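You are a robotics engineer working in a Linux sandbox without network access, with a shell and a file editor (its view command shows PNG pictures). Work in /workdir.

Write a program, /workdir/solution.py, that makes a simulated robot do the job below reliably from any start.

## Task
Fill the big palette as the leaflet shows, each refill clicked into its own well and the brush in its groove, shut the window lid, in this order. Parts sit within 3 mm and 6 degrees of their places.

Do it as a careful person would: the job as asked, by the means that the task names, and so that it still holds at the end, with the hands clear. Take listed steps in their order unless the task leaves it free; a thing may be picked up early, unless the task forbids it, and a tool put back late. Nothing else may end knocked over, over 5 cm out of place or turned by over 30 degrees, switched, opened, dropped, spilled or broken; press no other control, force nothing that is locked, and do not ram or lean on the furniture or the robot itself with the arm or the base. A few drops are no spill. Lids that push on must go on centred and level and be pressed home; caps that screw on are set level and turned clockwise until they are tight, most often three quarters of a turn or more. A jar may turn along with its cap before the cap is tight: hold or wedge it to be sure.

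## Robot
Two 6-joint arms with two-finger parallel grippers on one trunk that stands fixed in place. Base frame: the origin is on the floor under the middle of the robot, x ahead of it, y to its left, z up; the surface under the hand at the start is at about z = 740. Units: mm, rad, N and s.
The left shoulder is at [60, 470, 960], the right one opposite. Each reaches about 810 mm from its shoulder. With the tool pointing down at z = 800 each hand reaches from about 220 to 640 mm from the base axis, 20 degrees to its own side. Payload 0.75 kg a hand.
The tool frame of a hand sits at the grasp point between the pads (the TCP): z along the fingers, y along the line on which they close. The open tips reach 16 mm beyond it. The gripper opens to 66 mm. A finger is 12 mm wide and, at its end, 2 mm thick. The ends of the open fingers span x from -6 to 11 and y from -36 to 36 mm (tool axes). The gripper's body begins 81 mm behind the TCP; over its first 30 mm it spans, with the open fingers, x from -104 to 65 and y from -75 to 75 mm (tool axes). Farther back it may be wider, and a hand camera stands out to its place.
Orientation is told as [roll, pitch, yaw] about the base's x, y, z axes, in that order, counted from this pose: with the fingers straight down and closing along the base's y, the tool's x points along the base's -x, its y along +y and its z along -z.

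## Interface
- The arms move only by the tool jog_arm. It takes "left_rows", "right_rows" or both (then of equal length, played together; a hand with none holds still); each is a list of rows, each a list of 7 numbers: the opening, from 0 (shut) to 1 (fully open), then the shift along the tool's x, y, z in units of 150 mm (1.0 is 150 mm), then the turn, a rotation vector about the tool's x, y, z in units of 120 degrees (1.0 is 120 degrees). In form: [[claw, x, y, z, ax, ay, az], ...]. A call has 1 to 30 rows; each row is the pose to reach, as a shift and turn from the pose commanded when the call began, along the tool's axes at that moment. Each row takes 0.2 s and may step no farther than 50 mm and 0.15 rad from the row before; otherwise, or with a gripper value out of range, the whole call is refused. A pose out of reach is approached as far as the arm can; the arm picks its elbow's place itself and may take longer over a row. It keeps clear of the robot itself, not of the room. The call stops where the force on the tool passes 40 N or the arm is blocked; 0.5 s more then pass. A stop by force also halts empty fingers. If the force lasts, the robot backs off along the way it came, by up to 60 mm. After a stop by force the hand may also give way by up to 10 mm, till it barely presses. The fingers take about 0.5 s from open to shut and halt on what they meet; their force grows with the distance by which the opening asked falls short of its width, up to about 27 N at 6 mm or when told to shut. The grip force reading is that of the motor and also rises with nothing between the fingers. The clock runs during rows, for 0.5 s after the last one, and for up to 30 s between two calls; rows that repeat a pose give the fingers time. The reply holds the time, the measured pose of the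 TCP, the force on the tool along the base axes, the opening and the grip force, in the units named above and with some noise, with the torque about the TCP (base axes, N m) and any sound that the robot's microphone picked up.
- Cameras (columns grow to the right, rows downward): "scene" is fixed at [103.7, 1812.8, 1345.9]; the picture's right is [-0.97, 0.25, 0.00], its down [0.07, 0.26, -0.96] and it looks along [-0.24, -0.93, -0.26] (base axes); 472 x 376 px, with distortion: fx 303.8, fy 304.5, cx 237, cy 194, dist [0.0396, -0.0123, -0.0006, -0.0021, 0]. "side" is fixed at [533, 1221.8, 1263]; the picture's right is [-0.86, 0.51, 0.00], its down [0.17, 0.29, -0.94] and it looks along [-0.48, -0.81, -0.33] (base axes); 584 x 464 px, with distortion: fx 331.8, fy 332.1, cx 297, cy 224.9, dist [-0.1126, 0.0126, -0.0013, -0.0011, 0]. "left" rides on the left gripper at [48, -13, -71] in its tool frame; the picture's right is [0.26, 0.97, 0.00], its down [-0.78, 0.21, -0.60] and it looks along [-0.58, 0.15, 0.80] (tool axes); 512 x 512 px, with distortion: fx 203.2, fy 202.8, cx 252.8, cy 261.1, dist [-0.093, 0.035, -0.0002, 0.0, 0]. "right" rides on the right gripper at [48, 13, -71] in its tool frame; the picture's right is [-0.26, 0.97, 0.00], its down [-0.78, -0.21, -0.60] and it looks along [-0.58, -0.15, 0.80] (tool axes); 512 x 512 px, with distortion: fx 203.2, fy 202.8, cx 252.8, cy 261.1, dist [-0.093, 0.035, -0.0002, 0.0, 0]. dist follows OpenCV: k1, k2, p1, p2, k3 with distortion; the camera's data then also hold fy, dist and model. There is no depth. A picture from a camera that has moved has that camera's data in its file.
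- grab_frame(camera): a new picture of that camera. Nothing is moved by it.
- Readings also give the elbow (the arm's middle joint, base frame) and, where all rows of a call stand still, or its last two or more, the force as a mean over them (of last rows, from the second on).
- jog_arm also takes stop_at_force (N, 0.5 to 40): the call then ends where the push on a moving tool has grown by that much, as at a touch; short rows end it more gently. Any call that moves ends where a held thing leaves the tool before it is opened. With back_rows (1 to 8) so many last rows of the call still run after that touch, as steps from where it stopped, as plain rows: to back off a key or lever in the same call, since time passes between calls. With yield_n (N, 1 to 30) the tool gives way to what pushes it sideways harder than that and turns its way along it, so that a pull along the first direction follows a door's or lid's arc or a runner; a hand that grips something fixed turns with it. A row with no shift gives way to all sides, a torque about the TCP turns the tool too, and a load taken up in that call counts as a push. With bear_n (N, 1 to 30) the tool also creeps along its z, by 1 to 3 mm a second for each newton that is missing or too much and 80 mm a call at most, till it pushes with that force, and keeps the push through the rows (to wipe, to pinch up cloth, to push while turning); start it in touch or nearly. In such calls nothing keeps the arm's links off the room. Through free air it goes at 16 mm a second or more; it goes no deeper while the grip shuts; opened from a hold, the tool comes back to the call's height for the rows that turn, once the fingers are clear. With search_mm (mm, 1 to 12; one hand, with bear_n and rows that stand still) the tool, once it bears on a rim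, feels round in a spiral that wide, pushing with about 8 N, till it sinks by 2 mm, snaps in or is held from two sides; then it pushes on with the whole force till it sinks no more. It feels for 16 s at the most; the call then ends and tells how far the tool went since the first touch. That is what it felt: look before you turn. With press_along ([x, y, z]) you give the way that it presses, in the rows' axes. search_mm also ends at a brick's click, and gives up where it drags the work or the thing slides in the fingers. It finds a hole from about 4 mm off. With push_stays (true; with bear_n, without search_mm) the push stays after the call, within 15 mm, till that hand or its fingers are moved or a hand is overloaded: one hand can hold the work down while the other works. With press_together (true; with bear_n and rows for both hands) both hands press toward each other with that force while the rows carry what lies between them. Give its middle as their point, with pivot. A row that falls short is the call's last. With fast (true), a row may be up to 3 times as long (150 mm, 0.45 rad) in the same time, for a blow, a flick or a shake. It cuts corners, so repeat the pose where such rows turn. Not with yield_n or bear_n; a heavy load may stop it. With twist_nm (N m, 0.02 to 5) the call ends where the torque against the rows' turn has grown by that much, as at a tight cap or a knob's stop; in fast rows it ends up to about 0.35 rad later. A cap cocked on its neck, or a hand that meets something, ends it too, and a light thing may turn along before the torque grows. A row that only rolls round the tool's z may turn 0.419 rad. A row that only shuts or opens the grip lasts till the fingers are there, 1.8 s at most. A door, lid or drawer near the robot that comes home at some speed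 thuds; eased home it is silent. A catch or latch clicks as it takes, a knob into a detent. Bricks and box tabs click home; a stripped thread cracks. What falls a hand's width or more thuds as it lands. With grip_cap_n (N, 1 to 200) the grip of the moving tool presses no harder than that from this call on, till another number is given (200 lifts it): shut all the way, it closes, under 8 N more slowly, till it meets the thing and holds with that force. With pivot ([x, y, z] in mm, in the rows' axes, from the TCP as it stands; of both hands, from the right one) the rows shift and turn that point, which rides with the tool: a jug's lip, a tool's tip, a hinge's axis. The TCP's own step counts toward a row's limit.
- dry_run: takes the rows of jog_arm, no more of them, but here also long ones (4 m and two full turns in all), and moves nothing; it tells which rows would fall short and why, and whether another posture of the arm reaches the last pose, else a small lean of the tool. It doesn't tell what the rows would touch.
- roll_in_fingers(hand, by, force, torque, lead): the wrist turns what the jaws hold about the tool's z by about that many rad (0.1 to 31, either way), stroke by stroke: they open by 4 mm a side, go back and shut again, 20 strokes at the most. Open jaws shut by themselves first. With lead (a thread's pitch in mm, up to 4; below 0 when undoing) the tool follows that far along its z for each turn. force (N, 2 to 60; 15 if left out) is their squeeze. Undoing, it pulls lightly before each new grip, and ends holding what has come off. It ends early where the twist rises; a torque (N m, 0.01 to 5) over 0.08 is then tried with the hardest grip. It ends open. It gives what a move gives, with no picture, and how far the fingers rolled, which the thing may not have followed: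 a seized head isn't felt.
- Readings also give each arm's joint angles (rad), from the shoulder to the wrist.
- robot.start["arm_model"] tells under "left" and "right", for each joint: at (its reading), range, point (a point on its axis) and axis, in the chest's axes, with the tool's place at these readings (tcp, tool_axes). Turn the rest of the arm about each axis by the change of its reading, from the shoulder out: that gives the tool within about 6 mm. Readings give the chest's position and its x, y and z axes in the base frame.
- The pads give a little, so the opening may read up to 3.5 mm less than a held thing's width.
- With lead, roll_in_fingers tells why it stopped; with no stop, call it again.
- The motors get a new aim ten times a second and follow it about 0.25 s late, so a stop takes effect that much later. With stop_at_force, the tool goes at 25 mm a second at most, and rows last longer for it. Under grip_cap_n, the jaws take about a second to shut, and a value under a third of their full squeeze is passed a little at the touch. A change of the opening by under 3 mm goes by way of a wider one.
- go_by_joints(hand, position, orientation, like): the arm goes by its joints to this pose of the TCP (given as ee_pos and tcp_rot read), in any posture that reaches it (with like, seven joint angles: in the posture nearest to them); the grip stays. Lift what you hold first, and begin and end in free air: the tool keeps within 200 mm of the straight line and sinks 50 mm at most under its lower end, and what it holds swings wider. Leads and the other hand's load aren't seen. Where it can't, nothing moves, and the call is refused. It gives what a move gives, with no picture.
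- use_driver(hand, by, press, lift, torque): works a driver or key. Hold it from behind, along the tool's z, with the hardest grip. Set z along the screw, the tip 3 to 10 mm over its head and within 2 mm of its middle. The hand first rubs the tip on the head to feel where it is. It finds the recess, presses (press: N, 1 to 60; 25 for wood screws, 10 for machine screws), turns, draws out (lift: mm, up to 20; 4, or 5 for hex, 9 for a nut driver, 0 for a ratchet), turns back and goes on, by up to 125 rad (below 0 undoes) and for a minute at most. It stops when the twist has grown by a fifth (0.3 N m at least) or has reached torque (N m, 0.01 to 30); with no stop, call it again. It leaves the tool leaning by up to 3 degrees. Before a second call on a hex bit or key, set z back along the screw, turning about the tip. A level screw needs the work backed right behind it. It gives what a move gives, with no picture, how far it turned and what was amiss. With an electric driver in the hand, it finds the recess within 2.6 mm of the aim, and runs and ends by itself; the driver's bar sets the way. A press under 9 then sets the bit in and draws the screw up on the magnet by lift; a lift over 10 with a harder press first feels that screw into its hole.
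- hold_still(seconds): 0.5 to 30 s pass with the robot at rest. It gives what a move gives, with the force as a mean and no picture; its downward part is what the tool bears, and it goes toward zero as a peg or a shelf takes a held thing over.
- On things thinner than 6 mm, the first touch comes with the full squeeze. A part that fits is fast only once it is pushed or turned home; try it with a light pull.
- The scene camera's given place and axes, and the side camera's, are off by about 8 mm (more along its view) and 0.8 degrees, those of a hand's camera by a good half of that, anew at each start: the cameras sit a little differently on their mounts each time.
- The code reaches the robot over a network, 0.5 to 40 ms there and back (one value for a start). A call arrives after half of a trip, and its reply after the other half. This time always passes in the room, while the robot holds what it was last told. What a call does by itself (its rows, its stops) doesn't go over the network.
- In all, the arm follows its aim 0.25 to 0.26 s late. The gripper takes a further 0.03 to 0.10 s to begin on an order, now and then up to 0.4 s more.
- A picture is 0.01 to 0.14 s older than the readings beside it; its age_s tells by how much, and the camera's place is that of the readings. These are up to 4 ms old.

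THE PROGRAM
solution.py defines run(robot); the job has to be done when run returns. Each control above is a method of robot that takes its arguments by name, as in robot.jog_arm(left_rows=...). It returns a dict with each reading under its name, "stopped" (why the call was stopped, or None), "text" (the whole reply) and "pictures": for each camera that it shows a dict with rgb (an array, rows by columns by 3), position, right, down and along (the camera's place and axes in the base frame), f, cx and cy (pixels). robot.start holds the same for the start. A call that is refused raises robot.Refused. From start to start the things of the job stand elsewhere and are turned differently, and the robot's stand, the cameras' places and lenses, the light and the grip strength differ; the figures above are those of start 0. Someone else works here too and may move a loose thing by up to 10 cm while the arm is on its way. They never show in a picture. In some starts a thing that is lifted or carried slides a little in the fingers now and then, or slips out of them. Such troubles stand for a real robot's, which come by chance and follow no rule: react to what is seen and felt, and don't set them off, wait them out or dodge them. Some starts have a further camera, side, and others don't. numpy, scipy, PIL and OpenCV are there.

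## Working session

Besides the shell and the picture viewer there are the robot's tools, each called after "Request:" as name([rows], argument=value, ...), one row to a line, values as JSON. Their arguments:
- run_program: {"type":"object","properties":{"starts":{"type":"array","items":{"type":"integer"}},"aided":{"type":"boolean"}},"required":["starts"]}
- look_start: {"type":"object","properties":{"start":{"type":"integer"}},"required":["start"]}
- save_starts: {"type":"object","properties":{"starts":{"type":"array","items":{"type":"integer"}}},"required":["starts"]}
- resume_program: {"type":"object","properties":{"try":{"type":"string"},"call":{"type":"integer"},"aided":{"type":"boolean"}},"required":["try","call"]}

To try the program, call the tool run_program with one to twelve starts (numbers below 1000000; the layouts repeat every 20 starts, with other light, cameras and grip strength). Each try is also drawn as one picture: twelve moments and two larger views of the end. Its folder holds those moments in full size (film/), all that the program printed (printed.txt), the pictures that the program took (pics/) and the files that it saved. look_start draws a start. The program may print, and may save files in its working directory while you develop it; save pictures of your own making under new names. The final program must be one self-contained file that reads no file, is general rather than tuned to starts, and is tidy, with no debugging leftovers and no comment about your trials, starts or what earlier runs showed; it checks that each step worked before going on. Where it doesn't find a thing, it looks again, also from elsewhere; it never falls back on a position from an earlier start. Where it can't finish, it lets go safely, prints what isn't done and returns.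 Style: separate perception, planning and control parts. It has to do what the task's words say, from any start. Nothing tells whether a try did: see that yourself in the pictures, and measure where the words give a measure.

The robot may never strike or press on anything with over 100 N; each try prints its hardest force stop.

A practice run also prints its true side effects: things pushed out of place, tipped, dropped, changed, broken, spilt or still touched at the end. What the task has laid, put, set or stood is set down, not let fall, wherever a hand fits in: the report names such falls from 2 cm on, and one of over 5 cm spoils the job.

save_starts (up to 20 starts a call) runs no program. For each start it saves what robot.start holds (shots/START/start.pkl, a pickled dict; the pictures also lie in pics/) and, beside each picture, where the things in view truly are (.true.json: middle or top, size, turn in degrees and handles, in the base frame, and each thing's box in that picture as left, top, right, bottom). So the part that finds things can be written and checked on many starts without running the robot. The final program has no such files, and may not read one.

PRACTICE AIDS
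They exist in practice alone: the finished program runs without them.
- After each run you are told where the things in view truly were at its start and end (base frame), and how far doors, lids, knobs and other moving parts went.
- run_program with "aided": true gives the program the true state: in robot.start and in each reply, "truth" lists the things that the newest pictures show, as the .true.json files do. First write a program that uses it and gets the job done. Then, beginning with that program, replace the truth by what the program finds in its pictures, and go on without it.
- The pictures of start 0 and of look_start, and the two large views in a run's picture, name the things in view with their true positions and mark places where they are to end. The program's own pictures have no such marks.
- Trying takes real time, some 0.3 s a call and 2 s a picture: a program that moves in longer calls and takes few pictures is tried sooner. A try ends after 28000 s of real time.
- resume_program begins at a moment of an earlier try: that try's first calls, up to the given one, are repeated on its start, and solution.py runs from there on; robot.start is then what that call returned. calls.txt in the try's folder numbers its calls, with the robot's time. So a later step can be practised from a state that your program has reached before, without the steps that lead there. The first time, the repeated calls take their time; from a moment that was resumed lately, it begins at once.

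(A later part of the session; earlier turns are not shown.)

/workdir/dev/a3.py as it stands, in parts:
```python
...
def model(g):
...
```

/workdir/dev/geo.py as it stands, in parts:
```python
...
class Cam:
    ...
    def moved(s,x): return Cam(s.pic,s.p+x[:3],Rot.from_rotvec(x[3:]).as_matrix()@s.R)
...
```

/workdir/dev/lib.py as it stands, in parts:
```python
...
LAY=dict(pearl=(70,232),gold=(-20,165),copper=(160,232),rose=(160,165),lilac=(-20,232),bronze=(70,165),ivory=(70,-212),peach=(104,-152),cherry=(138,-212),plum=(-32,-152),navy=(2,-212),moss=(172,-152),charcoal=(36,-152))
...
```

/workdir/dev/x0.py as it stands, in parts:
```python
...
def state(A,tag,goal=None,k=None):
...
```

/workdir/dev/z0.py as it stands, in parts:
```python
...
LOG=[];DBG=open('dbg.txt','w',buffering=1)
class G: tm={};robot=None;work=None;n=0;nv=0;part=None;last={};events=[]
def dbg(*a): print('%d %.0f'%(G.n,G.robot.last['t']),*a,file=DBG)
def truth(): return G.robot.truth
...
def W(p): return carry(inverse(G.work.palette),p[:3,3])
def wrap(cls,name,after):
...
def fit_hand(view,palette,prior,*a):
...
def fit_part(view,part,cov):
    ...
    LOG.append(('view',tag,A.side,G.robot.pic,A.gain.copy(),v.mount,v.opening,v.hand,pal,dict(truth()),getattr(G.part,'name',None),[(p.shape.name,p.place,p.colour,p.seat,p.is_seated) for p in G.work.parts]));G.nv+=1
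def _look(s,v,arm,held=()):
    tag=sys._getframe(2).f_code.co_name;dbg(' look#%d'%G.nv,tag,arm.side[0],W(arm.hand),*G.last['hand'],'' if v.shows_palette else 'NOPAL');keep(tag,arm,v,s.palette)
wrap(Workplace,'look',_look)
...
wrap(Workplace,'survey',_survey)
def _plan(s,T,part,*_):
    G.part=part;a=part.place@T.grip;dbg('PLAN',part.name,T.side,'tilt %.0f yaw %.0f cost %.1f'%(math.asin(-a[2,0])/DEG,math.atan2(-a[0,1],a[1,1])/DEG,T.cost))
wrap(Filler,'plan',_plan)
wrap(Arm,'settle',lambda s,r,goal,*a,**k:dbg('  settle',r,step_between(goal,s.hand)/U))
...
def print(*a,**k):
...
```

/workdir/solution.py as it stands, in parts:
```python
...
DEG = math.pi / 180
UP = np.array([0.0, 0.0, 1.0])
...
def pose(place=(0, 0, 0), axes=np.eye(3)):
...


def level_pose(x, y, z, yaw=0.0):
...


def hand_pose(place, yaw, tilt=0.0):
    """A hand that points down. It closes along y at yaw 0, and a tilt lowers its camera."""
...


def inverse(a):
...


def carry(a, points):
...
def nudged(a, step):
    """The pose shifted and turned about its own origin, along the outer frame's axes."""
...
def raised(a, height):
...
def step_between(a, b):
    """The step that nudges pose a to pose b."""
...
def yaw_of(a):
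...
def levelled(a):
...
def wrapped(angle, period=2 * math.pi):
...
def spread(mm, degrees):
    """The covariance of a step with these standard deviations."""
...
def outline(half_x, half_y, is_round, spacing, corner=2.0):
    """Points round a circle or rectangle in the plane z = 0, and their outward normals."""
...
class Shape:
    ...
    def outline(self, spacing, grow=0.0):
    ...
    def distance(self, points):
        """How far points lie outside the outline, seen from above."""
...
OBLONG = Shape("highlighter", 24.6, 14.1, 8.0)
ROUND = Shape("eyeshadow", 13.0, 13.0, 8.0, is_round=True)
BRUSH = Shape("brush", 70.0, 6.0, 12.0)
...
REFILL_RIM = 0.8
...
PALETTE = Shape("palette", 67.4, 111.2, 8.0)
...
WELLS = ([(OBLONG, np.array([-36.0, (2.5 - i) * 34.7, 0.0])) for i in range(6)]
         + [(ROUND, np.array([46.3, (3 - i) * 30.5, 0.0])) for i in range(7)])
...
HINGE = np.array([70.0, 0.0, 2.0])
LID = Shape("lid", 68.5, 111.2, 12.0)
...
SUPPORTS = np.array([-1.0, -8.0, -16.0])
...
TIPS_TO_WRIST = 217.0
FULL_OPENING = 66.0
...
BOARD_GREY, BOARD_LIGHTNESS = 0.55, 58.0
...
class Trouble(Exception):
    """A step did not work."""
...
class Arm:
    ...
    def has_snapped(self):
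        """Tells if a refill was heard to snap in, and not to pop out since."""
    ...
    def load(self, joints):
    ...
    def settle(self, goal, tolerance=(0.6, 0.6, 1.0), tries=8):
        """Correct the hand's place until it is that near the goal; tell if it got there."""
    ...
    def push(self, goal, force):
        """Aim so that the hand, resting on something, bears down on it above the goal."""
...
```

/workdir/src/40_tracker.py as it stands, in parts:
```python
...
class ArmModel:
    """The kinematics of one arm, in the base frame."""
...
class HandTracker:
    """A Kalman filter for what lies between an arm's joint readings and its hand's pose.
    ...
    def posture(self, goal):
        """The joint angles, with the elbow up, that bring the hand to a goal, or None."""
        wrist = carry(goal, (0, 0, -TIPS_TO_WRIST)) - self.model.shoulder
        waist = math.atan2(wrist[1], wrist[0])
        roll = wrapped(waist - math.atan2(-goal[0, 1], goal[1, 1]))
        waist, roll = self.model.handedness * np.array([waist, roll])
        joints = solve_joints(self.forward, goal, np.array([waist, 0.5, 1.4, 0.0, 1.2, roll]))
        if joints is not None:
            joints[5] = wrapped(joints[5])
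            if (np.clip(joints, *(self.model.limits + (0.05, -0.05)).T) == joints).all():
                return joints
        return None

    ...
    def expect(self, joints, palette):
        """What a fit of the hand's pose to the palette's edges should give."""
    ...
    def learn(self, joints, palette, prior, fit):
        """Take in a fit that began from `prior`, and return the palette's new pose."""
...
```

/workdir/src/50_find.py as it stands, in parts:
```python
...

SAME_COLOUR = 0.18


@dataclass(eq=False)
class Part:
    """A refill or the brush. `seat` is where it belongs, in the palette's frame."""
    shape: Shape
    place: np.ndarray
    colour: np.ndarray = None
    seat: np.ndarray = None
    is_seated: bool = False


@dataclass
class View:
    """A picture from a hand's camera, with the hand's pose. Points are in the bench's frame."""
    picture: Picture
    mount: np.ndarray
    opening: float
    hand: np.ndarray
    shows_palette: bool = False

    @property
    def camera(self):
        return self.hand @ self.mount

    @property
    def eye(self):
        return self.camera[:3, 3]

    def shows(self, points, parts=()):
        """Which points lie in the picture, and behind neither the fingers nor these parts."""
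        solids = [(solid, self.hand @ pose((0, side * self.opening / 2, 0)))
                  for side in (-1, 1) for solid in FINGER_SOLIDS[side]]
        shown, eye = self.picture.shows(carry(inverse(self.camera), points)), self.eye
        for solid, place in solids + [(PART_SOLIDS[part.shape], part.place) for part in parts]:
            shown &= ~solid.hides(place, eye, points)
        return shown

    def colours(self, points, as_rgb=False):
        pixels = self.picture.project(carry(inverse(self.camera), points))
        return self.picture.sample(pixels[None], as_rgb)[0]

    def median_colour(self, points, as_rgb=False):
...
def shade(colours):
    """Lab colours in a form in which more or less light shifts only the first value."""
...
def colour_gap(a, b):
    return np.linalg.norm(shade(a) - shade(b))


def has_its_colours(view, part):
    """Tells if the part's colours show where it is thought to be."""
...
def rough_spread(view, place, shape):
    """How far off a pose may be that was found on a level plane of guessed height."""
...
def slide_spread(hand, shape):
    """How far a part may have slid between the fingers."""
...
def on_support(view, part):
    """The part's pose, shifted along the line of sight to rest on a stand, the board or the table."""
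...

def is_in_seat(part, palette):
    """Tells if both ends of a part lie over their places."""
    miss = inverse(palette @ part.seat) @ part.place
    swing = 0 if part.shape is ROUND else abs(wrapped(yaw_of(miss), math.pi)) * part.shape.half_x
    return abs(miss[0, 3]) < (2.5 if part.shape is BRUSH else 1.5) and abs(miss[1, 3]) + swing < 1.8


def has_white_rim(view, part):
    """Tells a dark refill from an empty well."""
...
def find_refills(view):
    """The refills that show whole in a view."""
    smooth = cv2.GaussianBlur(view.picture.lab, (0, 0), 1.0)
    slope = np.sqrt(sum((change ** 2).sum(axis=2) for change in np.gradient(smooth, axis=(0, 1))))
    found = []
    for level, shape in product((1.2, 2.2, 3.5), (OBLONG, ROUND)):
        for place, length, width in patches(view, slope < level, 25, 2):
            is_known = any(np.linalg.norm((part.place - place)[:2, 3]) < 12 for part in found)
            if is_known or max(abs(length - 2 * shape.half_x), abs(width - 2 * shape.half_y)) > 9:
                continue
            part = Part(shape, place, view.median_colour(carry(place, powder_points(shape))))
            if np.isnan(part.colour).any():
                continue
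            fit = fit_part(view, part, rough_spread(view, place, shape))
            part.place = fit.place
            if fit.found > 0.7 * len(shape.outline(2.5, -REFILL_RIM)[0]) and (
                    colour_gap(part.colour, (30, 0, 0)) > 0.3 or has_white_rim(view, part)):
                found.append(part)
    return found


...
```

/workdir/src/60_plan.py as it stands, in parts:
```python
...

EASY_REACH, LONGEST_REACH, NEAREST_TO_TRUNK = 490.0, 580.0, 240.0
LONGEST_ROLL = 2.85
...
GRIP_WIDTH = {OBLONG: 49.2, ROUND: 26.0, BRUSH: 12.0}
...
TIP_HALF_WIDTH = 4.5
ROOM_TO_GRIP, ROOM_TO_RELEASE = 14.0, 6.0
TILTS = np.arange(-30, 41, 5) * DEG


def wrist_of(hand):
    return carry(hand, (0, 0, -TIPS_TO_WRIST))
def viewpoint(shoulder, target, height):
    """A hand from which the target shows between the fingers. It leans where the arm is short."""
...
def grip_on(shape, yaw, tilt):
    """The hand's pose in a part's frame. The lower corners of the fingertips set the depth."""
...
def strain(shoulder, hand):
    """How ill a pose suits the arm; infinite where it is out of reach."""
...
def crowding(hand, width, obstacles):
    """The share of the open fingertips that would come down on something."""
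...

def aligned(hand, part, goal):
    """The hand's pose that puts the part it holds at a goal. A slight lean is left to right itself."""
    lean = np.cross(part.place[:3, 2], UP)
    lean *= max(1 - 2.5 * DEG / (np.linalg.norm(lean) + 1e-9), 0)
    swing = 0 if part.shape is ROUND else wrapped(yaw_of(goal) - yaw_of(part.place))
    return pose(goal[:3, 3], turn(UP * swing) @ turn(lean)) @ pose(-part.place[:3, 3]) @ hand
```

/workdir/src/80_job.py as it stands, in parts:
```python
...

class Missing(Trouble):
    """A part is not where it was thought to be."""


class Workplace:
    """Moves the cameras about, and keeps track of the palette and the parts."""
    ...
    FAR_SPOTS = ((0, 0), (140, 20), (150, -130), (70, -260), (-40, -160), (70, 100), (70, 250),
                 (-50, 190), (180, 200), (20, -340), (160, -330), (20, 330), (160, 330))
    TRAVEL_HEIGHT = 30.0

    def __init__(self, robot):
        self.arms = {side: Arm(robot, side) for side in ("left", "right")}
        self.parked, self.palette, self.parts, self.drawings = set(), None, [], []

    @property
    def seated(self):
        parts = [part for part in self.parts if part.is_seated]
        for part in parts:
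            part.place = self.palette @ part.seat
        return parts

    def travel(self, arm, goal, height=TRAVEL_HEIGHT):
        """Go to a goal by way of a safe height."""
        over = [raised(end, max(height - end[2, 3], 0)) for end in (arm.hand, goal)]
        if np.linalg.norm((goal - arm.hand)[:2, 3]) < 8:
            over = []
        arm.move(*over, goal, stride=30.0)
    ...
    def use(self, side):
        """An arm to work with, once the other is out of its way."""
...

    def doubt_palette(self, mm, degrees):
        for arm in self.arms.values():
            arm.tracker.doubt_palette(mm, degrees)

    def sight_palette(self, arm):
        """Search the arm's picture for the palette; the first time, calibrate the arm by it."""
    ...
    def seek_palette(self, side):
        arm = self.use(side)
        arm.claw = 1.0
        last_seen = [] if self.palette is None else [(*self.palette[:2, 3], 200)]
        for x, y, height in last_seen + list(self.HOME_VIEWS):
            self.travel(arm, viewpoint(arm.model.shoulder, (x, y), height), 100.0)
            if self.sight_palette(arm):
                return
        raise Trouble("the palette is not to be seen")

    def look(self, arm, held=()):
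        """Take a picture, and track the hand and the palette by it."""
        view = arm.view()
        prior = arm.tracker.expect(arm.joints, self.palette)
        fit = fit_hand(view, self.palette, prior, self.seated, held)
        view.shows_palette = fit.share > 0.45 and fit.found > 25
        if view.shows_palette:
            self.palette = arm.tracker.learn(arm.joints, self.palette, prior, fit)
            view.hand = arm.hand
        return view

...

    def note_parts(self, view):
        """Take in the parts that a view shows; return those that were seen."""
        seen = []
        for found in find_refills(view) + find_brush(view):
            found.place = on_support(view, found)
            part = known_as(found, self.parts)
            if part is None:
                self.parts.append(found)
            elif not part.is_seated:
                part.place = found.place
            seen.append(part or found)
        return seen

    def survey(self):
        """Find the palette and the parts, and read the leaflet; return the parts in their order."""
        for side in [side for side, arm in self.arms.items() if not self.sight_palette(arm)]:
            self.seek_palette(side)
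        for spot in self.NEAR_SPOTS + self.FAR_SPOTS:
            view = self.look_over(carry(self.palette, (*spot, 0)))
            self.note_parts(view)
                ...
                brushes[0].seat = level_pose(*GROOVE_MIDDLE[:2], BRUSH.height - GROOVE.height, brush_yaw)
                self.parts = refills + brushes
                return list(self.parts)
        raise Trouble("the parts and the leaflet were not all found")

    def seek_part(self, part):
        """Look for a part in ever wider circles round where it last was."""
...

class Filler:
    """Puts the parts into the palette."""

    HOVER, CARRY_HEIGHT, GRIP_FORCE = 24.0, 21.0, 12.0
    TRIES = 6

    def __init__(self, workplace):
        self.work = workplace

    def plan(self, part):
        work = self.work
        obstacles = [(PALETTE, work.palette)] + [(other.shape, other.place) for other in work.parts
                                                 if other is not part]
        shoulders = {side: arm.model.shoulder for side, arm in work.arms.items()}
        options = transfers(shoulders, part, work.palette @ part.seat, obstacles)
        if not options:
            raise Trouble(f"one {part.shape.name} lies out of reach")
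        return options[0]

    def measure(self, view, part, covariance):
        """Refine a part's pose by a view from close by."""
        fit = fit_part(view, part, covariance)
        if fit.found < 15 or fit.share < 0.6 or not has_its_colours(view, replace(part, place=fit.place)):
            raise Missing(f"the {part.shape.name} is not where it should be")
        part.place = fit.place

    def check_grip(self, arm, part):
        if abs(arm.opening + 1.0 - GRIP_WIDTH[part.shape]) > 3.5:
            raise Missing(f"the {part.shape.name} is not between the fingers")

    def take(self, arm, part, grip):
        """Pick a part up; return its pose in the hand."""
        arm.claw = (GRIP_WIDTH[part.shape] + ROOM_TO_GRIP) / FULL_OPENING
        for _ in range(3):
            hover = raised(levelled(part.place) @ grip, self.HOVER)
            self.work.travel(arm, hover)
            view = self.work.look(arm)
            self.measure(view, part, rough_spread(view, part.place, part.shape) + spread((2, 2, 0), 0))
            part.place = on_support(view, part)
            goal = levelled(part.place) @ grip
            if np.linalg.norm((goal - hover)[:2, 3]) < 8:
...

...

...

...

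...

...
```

```bash
cd /workdir && python - <<'EOF'
def sub(f,*pairs):
    s=open(f).read()
    for a,b in zip(pairs[::2],pairs[1::2]):
        assert a in s,(f,a)
        s=s.replace(a,b)
    open(f,'w').write(s)
sub('src/50_find.py',
'SAME_COLOUR = 0.18','SAME_COLOUR = 0.15',
'return np.linalg.norm(shade(a) - shade(b))','''"""How unlike two colours are. A shadow counts for little."""
    return np.linalg.norm((shade(a) - shade(b)) * (0.5, 1, 1))''',
'''            if fit.found > 0.7 * len(shape.outline(2.5, -REFILL_RIM)[0]) and (
                    colour_gap(part.colour, (30, 0, 0)) > 0.3 or has_white_rim(view, part)):
''','''            is_dark = np.hypot(*part.colour[1:]) < 12 and part.colour[0] < BOARD_LIGHTNESS
            is_whole = fit.found > 0.7 * len(shape.outline(2.5, -REFILL_RIM)[0])
            if is_whole and (not is_dark or has_white_rim(view, part)):
''',
'''    shows_palette: bool = False
''','',
'''    is_seated: bool = False
''','''    stand: np.ndarray = None
    is_seated: bool = False
''',
'''    """A refill or the brush. `seat` is where it belongs, in the palette's frame."""''',
'''    """A refill or the brush. It belongs at `seat`, in the palette's frame, and lay at `stand`."""''')
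sub('src/40_tracker.py',
'''    def doubt_palette(self''','''    @property
    def shoulder(self):
        return carry(nudged(np.eye(4), self.state[self.BENCH]), self.model.shoulder)

    def doubt_palette(self''',
'wrist = carry(goal, (0, 0, -TIPS_TO_WRIST)) - self.model.shoulder','wrist = carry(goal, (0, 0, -TIPS_TO_WRIST)) - self.shoulder')
s=open('src/60_plan.py').read()
a=s.index('@dataclass\nclass Transfer');b=s.index('def aligned')
s=s[:a]+'''@dataclass
class Transfer:
    """How an arm takes a part (`grip`, in the part's frame), and how it turns it on its goal."""
    side: str
    grip: np.ndarray
    turned: np.ndarray
    cost: float


def is_well_in_reach(tracker, hand):
    """The shoulder needs room to lead its joint by the friction."""
    joints = tracker.posture(hand)
    return joints is not None and joints[1] < tracker.model.limits[1, 1] - 0.11


def best_transfer(trackers, shape, place, goal, obstacles):
    """The easiest way to bring a part from a place to a goal, or None."""
    yaws = {OBLONG: (90, -90), ROUND: range(0, 360, 30), BRUSH: (0, 180)}[shape]
    ends = {OBLONG: (90, -90), ROUND: (60, 90, 120, -60, -90, -120)}
    shoulders, options = {side: tracker.shoulder for side, tracker in trackers.items()}, []
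    for (side, shoulder), tilt, yaw in product(shoulders.items(), TILTS, yaws):
        grip = grip_on(shape, yaw * DEG, tilt)
        cost = strain(shoulder, place @ grip) + ((tilt + 5 * DEG) / (22 * DEG)) ** 2
        if cost < math.inf:
            cost += 20 * crowding(place @ grip, GRIP_WIDTH[shape], obstacles)
            for end in ends.get(shape, [yaw]):
                turned = level_pose(0, 0, 0, (end - yaw) * DEG)
                swing = abs(wrapped(yaw_of(goal @ turned) - yaw_of(place)))
                askew = (shape is ROUND) * abs(math.cos(end * DEG))
                options.append(Transfer(side, grip, turned, cost + 0.3 * swing + askew
                                        + strain(shoulder, goal @ turned @ grip)))
    for option in sorted(options, key=lambda option: option.cost)[:12]:
        hands = (place @ option.grip, goal @ option.turned @ option.grip)
        if option.cost < math.inf and all(is_well_in_reach(trackers[option.side], hand) for hand in hands):
            return option
    return None


def next_transfer(trackers, part, palette, parts):
    """A transfer, and the empty stand it leads to where the way needs both arms; else None for it."""
    others = [other for other in parts if other is not part]
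    obstacles = [(PALETTE, palette)] + [(other.shape, other.place) for other in others]
    place, seat = levelled(part.place), palette @ part.seat
    direct = best_transfer(trackers, part.shape, place, seat, obstacles)
    best = (direct.cost if direct else math.inf), direct, None
    for other in others + [part]:
        is_empty = all(np.linalg.norm((thing.place - other.stand)[:2, 3]) > 45 for thing in parts)
        if best[0] > 2 * RELAY_COST and other.shape is part.shape and is_empty and is_on_stand(other):
            legs = [best_transfer(trackers, part.shape, *ends, obstacles)
                    for ends in ((place, other.stand), (other.stand, seat))]
            if all(legs) and (cost := legs[0].cost + legs[1].cost + RELAY_COST) < best[0]:
                best = cost, legs[0], other.stand
    return best[1:]


def is_on_stand(part):
    return abs(part.stand[2, 3] - part.shape.height - SUPPORTS[0]) < 1


'''+s[b:]+'''

def lid_axes(angle):
    """The directions from the hinge to the lid's free edge and out of its window; shut is 0."""
    return np.array([(-math.cos(angle), 0, math.sin(angle)), (math.sin(angle), 0, math.cos(angle))])


def pinch_on_lid(way, angle):
    """The hand, in the palette's frame, that pinches the lid's wall on the side `way` (+1 or -1).

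    It leans back more slowly than the lid rises, so the wall pivots between the fingers."""
    along, outward = lid_axes(angle)
    pivot = HINGE + LID_GRIP_RADIUS * along + 2.0 * outward + (0, way * (LID.half_y - 1.2), 0)
    return hand_pose(pivot, 0, 22 * DEG + 0.38 * (math.pi - angle)) @ pose((0, 0, 2.5))


def fork_on_lid(way, angle, opening, depth=14.0):
    """The hand that comes from the side and has the lid's rim resting on its lower finger."""
    along, outward = lid_axes(angle)
    fingers = np.array([0, -way * math.sin(FORK_LEAN), -math.cos(FORK_LEAN)])
    across = outward - (outward @ fingers) * fingers
    across /= np.linalg.norm(across)
    rim = HINGE + LID_GRIP_RADIUS * along - HINGE[2] * outward + (0, way * LID.half_y, 0)
    axes = np.c_[np.cross(-way * across, fingers), -way * across, fingers]
    return pose(rim + depth * fingers + opening / 2 * across, axes)
'''
s=s.replace('''TILTS = np.arange(-30, 41, 5) * DEG
''','''TILTS = np.arange(-30, 41, 5) * DEG
RELAY_COST = 1.5
LID_GRIP_RADIUS, FORK_LEAN = 95.0, 35 * DEG
''').replace('490.0, 580.0, 240.0','490.0, 570.0, 240.0')
open('src/60_plan.py','w').write(s)

s=open('src/80_job.py').read()
s=s[:s.index('class Filler')]
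s=s.replace('''class Missing(Trouble):
    """A part is not where it was thought to be."""


''','')
a=s.index('    def look(self, arm');b=s.index('    def note_parts')
s=s[:a]+'''    def look(self, arm, held=(), needs_palette=False):
        """Take a picture, and track the hand and the palette by it."""
        view = arm.view()
        prior = arm.tracker.expect(arm.joints, self.palette)
        fit = fit_hand(view, self.palette, prior, self.seated, held)
        if fit.share > 0.45 and fit.found > 25:
            self.palette = arm.tracker.learn(arm.joints, self.palette, prior, fit)
            view.hand = arm.hand
        elif needs_palette:
            raise Trouble("the palette is not where it was")
        return view

    def nearer_side(self, target):
        return min(self.arms, key=lambda side: abs(self.arms[side].model.shoulder[1] - target[1]))

    def look_over(self, target, height=140.0, **options):
        """A view from above of a point on the bench, with the nearer arm."""
        arm = self.use(self.nearer_side(target))
        arm.claw = 1.0
        self.travel(arm, viewpoint(arm.tracker.shoulder, target, height), 90.0)
        return self.look(arm, **options)

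    def look_over_palette(self, height=110.0):
        """A view of the whole palette, which is sought anew if it has been moved."""
        try:
            return self.look_over(self.palette[:3, 3], height, needs_palette=True)
        except Trouble:
            self.seek_palette(self.nearer_side(self.palette[:3, 3]))
            return self.look_over(self.palette[:3, 3], height, needs_palette=True)

'''+s[b:]
s=s.replace("viewpoint(arm.model.shoulder, (x, y), height)","viewpoint(arm.tracker.shoulder, (x, y), height)")
s=s.replace('''                self.parts = refills + brushes
''','''                self.parts = refills + brushes
                for part in self.parts:
                    part.stand = levelled(part.place)
''')
s+='''class Filler:
    """Puts the parts into the palette."""

    HOVER, CARRY_CLEARANCE, GRIP_FORCE = 24.0, 14.0, 12.0
    TRIES = 7

    def __init__(self, workplace):
        self.work = workplace

    @staticmethod
    def measure(view, part, covariance):
        """Refine a part's pose by a view from close by."""
        fit = fit_part(view, part, covariance)
        if fit.found < 15 or fit.share < 0.6 or not has_its_colours(view, replace(part, place=fit.place)):
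            raise Trouble(f"the {part.shape.name} is not where it should be")
        part.place = fit.place

    @staticmethod
    def holds(arm, part):
        return abs(arm.opening + 1.0 - GRIP_WIDTH[part.shape]) < 3.5

    def check_grip(self, arm, part):
        if not self.holds(arm, part):
            raise Trouble(f"the {part.shape.name} is not between the fingers")

    def carried_over(self, part, place):
        """The pose above a place at which a part clears all else."""
        return raised(place, max(self.CARRY_CLEARANCE + part.shape.height - place[2, 3], 12))

    def take(self, arm, part, grip):
        """Close the fingers on a part; return its pose in the hand."""
        arm.claw = (GRIP_WIDTH[part.shape] + ROOM_TO_GRIP) / FULL_OPENING
        for _ in range(3):
            hover = raised(levelled(part.place) @ grip, self.HOVER)
            self.work.travel(arm, hover)
            view = self.work.look(arm)
            self.measure(view, part, rough_spread(view, part.place, part.shape) + spread((2, 2, 0), 0))
            part.place = levelled(on_support(view, part))
            goal = part.place @ grip
            if np.linalg.norm((goal - hover)[:2, 3]) < 8:
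                break
        arm.move(raised(goal, 9))
        arm.move(goal, stride=5.0)
        arm.settle(goal, (1.2, 1.2, 0.8), tries=6)
        arm.grip(0, grip_cap_n=self.GRIP_FORCE)
        held = inverse(arm.hand) @ part.place
        held[1, 3] = 0
        return held

    def bring(self, arm, part, held, place):
        """Carry a part over a place in the palette's frame; return the hand's pose for laying it."""
        work, goal = self.work, self.work.palette @ place
        for stop, stride in ((self.carried_over(part, part.place), 8.0),
                             (self.carried_over(part, goal), 20.0), (raised(goal, 11), 8.0)):
            self.check_grip(arm, part)
            try:
                arm.move(stop @ inverse(held), stride=stride)
            finally:
                part.place = arm.hand @ held
        self.check_grip(arm, part)
        view = work.look(arm, [part], needs_palette=PALETTE.distance(place[None, :3, 3])[0] < 0)
        part.place = arm.hand @ held
        self.measure(view, part, slide_spread(arm.hand, part.shape))
        return aligned(arm.hand, part, work.palette @ place)

    def lay(self, arm, part, goal, forces):
        """Lower a part, nudge it home with light pushes, let go of it and rise."""
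        arm.settle(raised(goal, 5.0), (0.7, 0.7, 1.2), tries=6)
        arm.move(raised(goal, 1.5), free=False)
        for force in forces:
            arm.push(goal, force)
            miss = step_between(goal, arm.hand)
            if arm.has_snapped() or (np.abs(miss[:2]).max() < 0.7 and miss[2] < 2.2):
                break
        arm.push(arm.hand, 1)
        self.let_go(arm, part)

    def let_go(self, arm, part):
        hand = arm.hand
        arm.grip(GRIP_WIDTH[part.shape] + ROOM_TO_RELEASE)
        arm.move(raised(hand, self.HOVER), free=False, stride=8.0)
        self.work.doubt_palette(1.5, 0.7)

    def put_back(self, arm, part, held, origin):
        """After a trouble, set a part that is still held down where it was taken."""
        if self.holds(arm, part):
            arm.move(self.carried_over(part, arm.hand @ held) @ inverse(held),
                     self.carried_over(part, origin) @ inverse(held), stride=20.0)
            arm.move(raised(origin, 9) @ inverse(held))
            self.lay(arm, part, origin @ inverse(held), [2])
            part.place = origin
        else:
            self.let_go(arm, part)

    def press(self, arm, part, hand):
        """Press a refill home with the shut fingertips."""
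        tilt = math.asin(-hand[2, 0])
        goal = pose((self.work.palette @ part.seat)[:3, 3], hand[:3, :3])
        goal = goal @ pose((-TIP_HALF_WIDTH * np.clip(tilt / (5 * DEG), -1, 1), 0, 0))
        arm.grip(0)
        arm.move(raised(goal, 6))
        arm.settle(raised(goal, 6), (1.5, 1.5, 2.0), tries=3)
        arm.move(raised(goal, 1.5), free=False)
        for force in (7, 11, 15, 20):
            arm.push(goal, force)
            if arm.has_snapped():
                break
        arm.push(arm.hand, 1)
        arm.move(raised(goal, self.HOVER), free=False, stride=10.0)
        self.work.doubt_palette(1.0, 0.5)
        if not arm.has_snapped():
            raise Trouble(f"the {part.shape.name} did not click")

    def advance(self, part):
        """Bring a part into its seat, or to a stand that is on its way."""
        work = self.work
        trackers = {side: arm.tracker for side, arm in work.arms.items()}
        transfer, stand = next_transfer(trackers, part, work.palette, work.parts)
        if transfer is None:
            raise Trouble(f"the {part.shape.name} lies out of reach")
        place = (part.seat if stand is None else inverse(work.palette) @ stand) @ transfer.turned
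        arm = work.use(transfer.side)
        held, origin = self.take(arm, part, transfer.grip), part.place
        try:
            goal = self.bring(arm, part, held, place)
        except Trouble:
            self.put_back(arm, part, held, origin)
            raise
        arm.heard.clear()
        self.lay(arm, part, goal, (2, 2, 3, 4, 4) if stand is None else [1.5])
        part.place = work.palette @ place
        view = work.look(arm, [part])
        part.place = work.palette @ place
        self.measure(view, part, spread((1.5, 1.5, 0.7), (2, 2, 0.01 if part.shape is ROUND else 2)))
        if stand is None:
            if not is_in_seat(part, work.palette):
                raise Trouble(f"the {part.shape.name} does not lie in its place")
            if part.shape is not BRUSH:
                self.press(arm, part, goal)
            part.is_seated = True

    def seat(self, part):
        for _ in range(self.TRIES):
            try:
                self.advance(part)
                if part.is_seated:
                    return
            except Trouble as trouble:
                print(f"Looking again: {trouble}.")
                if part not in self.work.note_parts(self.work.look_over_palette()):
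                    self.work.seek_part(part)
        raise Trouble(f"one {part.shape.name} would not go into its place")

    def fill(self, parts):
        """Seat the parts in their order, until a last look shows all of them in place."""
        for _ in range(3):
            for part in parts:
                if not part.is_seated:
                    self.seat(part)
            view = self.work.look_over_palette()
            for part in self.work.seated:
                part.is_seated = lies_in_seat(view, part, self.work.palette)
            if all(part.is_seated for part in parts):
                return
        raise Trouble("not all parts stay in their places")


class LidCloser:
    """Shuts the lid: raises it by its side wall till it stands, then lowers it on a finger."""

    UPRIGHT = 84 * DEG

    def __init__(self, workplace):
        self.work = workplace
        side = workplace.nearer_side(workplace.palette[:3, 3])
        self.arm = workplace.use(side)
        self.way = math.copysign(1, carry(inverse(workplace.palette), self.arm.tracker.shoulder)[1])

    def move(self, *hands, **options):
        self.arm.move(*(self.work.palette @ hand for hand in hands), **options)

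    def stand_up(self):
        work, arm, pinch = self.work, self.arm, pinch_on_lid(self.way, math.pi)
        arm.claw = 24 / FULL_OPENING
        work.travel(arm, work.palette @ hand_pose((75, self.way * 90, 45), 0, 10 * DEG))
        work.look(arm, needs_palette=True)
        self.move(raised(pinch, 22))
        self.move(raised(pinch, 10))
        self.move(pinch, stride=5.0)
        arm.settle(work.palette @ pinch, (2.0, 1.0, 1.0), tries=5)
        arm.grip(0, grip_cap_n=8.0)
        try:
            for angles in np.array_split(np.linspace(math.pi, self.UPRIGHT, 25)[1:], 2):
                if not 1.2 < arm.opening < 6:
                    raise Trouble("the lid is not between the fingers")
                self.move(*(pinch_on_lid(self.way, angle) for angle in angles), free=False)
        finally:
            arm.grip(20)
            arm.move(arm.hand @ pose((0, 0, -35)), free=False, stride=10.0)
            work.doubt_palette(4.0, 2.0)

    def lower(self):
        work, arm, way = self.work, self.arm, self.way
        outside = fork_on_lid(way, self.UPRIGHT + 15 * DEG, 0, -40)
        self.move(nudged(outside, step_between(outside, inverse(work.palette) @ arm.hand) / 2
                         + (-15, 40 * way, 10, 0, 0, 0)))
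        arm.claw = 1.0
        self.move(outside @ pose((0, way * 15, 0)))
        work.look(arm, needs_palette=True)
        self.move(fork_on_lid(way, self.UPRIGHT, 12, -10), fork_on_lid(way, self.UPRIGHT, 12), stride=8.0)
        arm.grip(0, grip_cap_n=3.0)
        if arm.opening < 5:
            arm.grip(FULL_OPENING)
            self.move(outside)
            raise Trouble("the lid does not stand")
        for opening, first, last in ((26, 78, 60), (40, 55, 30), (54, 26, 9)):
            arm.claw = opening / FULL_OPENING
            self.move(*(fork_on_lid(way, angle * DEG, opening) for angle in np.linspace(first, last, 7)),
                      free=False)
        low = fork_on_lid(way, 9 * DEG, 54)
        self.move(*(pose((0, way * out, -min(out / 2, 4))) @ low for out in range(2, 18, 2)), free=False)
        self.move(pose((0, way * 20, 35)) @ low, free=False, stride=8.0)
        work.doubt_palette(2.0, 1.0)

    def press(self):
        """Press on the lid's front wall; its height tells if it is shut."""
        work, arm = self.work, self.arm
        top = hand_pose((3 - PALETTE.half_x, self.way * 20, LID.height), 0)
        arm.claw = 0.0
        self.move(raised(top, 30))
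        work.look(arm)
        self.move(raised(top, 10))
        arm.settle(work.palette @ raised(top, 7), (1.5, 2.0, 2.0), tries=3)
        self.move(raised(top, 1), free=False, stride=4.0)
        for force in (4, 8, 12):
            arm.push(work.palette @ top, force)
        height = arm.hand[2, 3]
        arm.push(arm.hand, 1)
        self.move(raised(top, 40), free=False, stride=10.0)
        if abs(height - LID.height) > 2.5:
            raise Trouble("the lid is not shut")

    def shut(self):
        self.stand_up()
        self.lower()
        self.press()
'''
open('src/80_job.py','w').write(s)
sub('src/50_find.py','''def is_in_seat(part, palette):''','''def lies_in_seat(view, part, palette):
    """Tells if a view shows a part in its seat. What the fingers hide is taken to lie there."""
    fit = fit_part(view, part, spread((1, 1, 0.5), (1, 1, 0.01 if part.shape is ROUND else 1)))
    seen = replace(part, place=fit.place)
    return fit.sought < 20 or (fit.share > 0.5 and has_its_colours(view, seen) and is_in_seat(seen, palette))


def is_in_seat(part, palette):''')
sub('dev/z0.py',"def _look(s,v,arm,held=()):","def _look(s,v,arm,held=(),**k):",",'' if v.shows_palette else 'NOPAL')",")",
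'''def _plan(s,T,part,*_):
    G.part=part;a=part.place@T.grip;dbg('PLAN',part.name,T.side,'tilt %.0f yaw %.0f cost %.1f'%(math.asin(-a[2,0])/DEG,math.atan2(-a[0,1],a[1,1])/DEG,T.cost))
wrap(Filler,'plan',_plan)''','''_nt=next_transfer
def next_transfer(tr,part,*a):
    T,stand=_nt(tr,part,*a);G.part=part
    if T: a=part.place@T.grip;dbg('PLAN',part.name,T.side,'tilt %.0f yaw %.0f cost %.1f'%(math.asin(-a[2,0])/DEG,math.atan2(-a[0,1],a[1,1])/DEG,T.cost),'' if stand is None else ('RELAY',W(stand)))
    return T,stand
wrap(Lag,'learn',lambda s,r,*a:LOG.append(('lag',id(s),sys._getframe(3).f_code.co_name,*a)))
def lidst(s,r,*a,**k):
    T=truth();dbg('  lid',sys._getframe(2).f_code.co_name,W(s.arm.hand),'w',s.arm.opening,'now',T.get('lid',{}).get('now'),'pal',*[T.get('pal',{}).get(k) for k in('centre','yaw','tilt')])
wrap(LidCloser,'move',lidst)''')
EOF
cat > dev/z2.py <<'EOF'
@harness
def run(robot):
    work=Workplace(robot)
    for side in [side for side, arm in work.arms.items() if not work.sight_palette(arm)]: work.seek_palette(side)
    work.look_over(carry(work.palette,(60,-190,0)));work.look_over_palette()
    LidCloser(work).shut()
    work.look_over(work.palette[:3,3],110)
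EOF
cat src/*.py dev/z0.py dev/z2.py > solution.py
cat > dev/c6.py <<'EOF'
from lib import *
st=pickle.load(open('/workdir/shots/0/start.pkl','rb'))
TR={s:HandTracker(ArmModel(st,s)) for s in('left','right')}
for P in ((305,-60),(305,-110),(355,-60),(355,-160),(305,-160),(405,-110)):
    pal=pose((*P,0));out=[];t=time.time();parts=[]
    for i,k in enumerate(LAY): parts.append(Part(WELLS[i][0],pal@pose((*LAY[k],7)),None,pose(WELLS[i][1]+UP*5.5),pal@pose((*LAY[k],7))))
    for k,part in list(zip(LAY,parts))[:7]:
        while True:
            T,stand=next_transfer(TR,part,pal,parts)
            if not T: out.append(k+' NONE');break
            goal=(pal@part.seat if stand is None else stand)@T.turned
            a,b=part.place@T.grip,goal@T.grip;sh=TR[T.side].shoulder
            out.append('%s %s t%d r%d/%d c%.1f%s'%(k[:3],T.side[0],round(math.asin(-a[2,0])/DEG),np.linalg.norm(wrist_of(a)-sh),np.linalg.norm(wrist_of(b)-sh),T.cost,'' if stand is None else ' RELAY'))
            part.place=goal
            if stand is None: break
    print(P,round(time.time()-t,1),' | '.join(out))
    bad=[]
    for n,H in [('pinch',pinch_on_lid(-1,a*DEG)) for a in(180,130,84)]+[('fork',fork_on_lid(-1,a*DEG,40)) for a in(84,45,9)]:
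        q=TR['right'].posture(pal@H);bad.append(None if q is None else q.round(1).tolist())
    print('    ',bad)
EOF
python dev/c6.py
```

```text
(305, -60) 1.0 pea l t0 r434/490 c1.0 | gol l t5 r413/505 c1.2 | cop l t10 r482/520 c1.8 | ros l t-25 r489/503 c2.5 | lil l t-30 r295/519 c3.1 | bro r t-30 r564/301 c4.5 | ivo r t-20 r339/518 c1.8
     [[0.7, 0.7, 1.7, -0.5, 0.6, 1.1], [0.9, 0.4, 2.0, -1.2, 0.6, 1.8], [1.2, 0.4, 2.2, -1.6, 0.9, 2.4], [0.5, 0.3, 2.0, 0.9, 0.7, 1.3], [0.6, 0.3, 2.2, 1.1, 0.6, 0.7], [0.7, 0.4, 2.3, 1.5, 0.5, -0.4]]
(305, -110) 0.9 pea l t10 r443/502 c1.5 | gol l t15 r424/517 c2.1 | cop l t-25 r480/517 c2.8 | ros l t-30 r509/533 c4.0 | lil r t-30 r535/290 c3.5 | bro r t-30 r524/267 c2.6 | ivo r t-15 r328/492 c1.1
     [[0.6, 0.6, 1.8, -0.5, 0.5, 1.1], [0.8, 0.3, 2.1, -1.3, 0.5, 1.9], [1.1, 0.3, 2.4, -1.7, 0.9, 2.6], [0.4, 0.3, 2.1, 0.9, 0.7, 1.2], [0.5, 0.2, 2.3, 1.1, 0.6, 0.6], [0.6, 0.3, 2.4, 1.5, 0.5, -0.6]]
(355, -60) 1.4 pea l t-10 r449/482 c1.2 | gol l t-15 r414/496 c1.4 | cop l t-20 r508/510 c2.1 | ros l t-30 r523/511 c3.2 | lil l t-30 r335/541 c3.6 | bro l t-10 r491/428 c1.0 RELAY | bro r t-30 r543/338 c3.6 | ivo r t-25 r380/534 c2.6
     [[0.7, 0.8, 1.5, -0.4, 0.6, 0.9], [0.8, 0.5, 1.8, -1.1, 0.6, 1.7], [1.0, 0.4, 2.1, -1.6, 0.8, 2.4], [0.4, 0.4, 1.8, 0.8, 0.8, 1.4], [0.5, 0.4, 2.0, 1.0, 0.6, 0.8], [0.6, 0.5, 2.1, 1.3, 0.5, -0.2]]
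(355, -160) 0.6 pea l t-25 r477/522 c2.6 | gol r t-15 r502/401 c1.3 | cop l t-25 r549/465 c3.3 RELAY | cop r t-15 r502/376 c1.3 | ros r t40 r567/304 c7.5 | lil r t-25 r529/308 c2.5 | bro r t-25 r530/291 c2.3 | ivo r t-10 r370/499 c1.0
     [[0.5, 0.6, 1.7, -0.4, 0.5, 0.8], [0.6, 0.3, 2.1, -1.4, 0.4, 1.8], [0.8, 0.3, 2.4, -2.0, 0.8, 2.6], [0.2, 0.4, 2.0, 0.8, 0.9, 1.2], [0.3, 0.3, 2.2, 1.0, 0.7, 0.6], [0.3, 0.4, 2.3, 1.2, 0.6, -0.5]]
(305, -160) 0.6 pea l t-20 r453/515 c2.3 | gol r t5 r509/402 c1.3 | cop l t-30 r499/548 c4.5 | ros r t-30 r547/280 c3.5 | lil r t-20 r520/279 c2.2 | bro r t-20 r511/257 c1.4 | ivo r t-5 r325/481 c0.9
     [[0.5, 0.5, 1.9, -0.5, 0.4, 1.0], [0.7, 0.3, 2.2, -1.5, 0.4, 2.0], [1.0, 0.2, 2.5, -1.9, 0.8, 2.7], [0.2, 0.2, 2.2, 0.9, 0.8, 1.1], [0.3, 0.2, 2.4, 1.1, 0.7, 0.5], [0.4, 0.3, 2.5, 1.4, 0.6, -0.7]]
(405, -110) 0.9 pea l t-20 r498/522 c2.0 | gol l t-30 r448/523 c2.8 | cop l t-30 r560/551 c6.0 | rose NONE | lil l t-10 r450/499 c1.0 RELAY | lil r t-30 r530/369 c2.9 | bro l t-25 r527/459 c2.4 RELAY | bro r t-30 r530/351 c2.9 | ivo r t-25 r419/532 c2.5
     [[0.5, 0.8, 1.4, -0.3, 0.6, 0.7], [0.6, 0.5, 1.8, -1.1, 0.5, 1.5], [0.8, 0.4, 2.2, -1.8, 0.7, 2.4], [0.3, 0.5, 1.7, 0.8, 0.9, 1.3], [0.4, 0.4, 1.9, 0.9, 0.8, 0.7], [0.4, 0.5, 2.1, 1.1, 0.6, -0.2]]
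```

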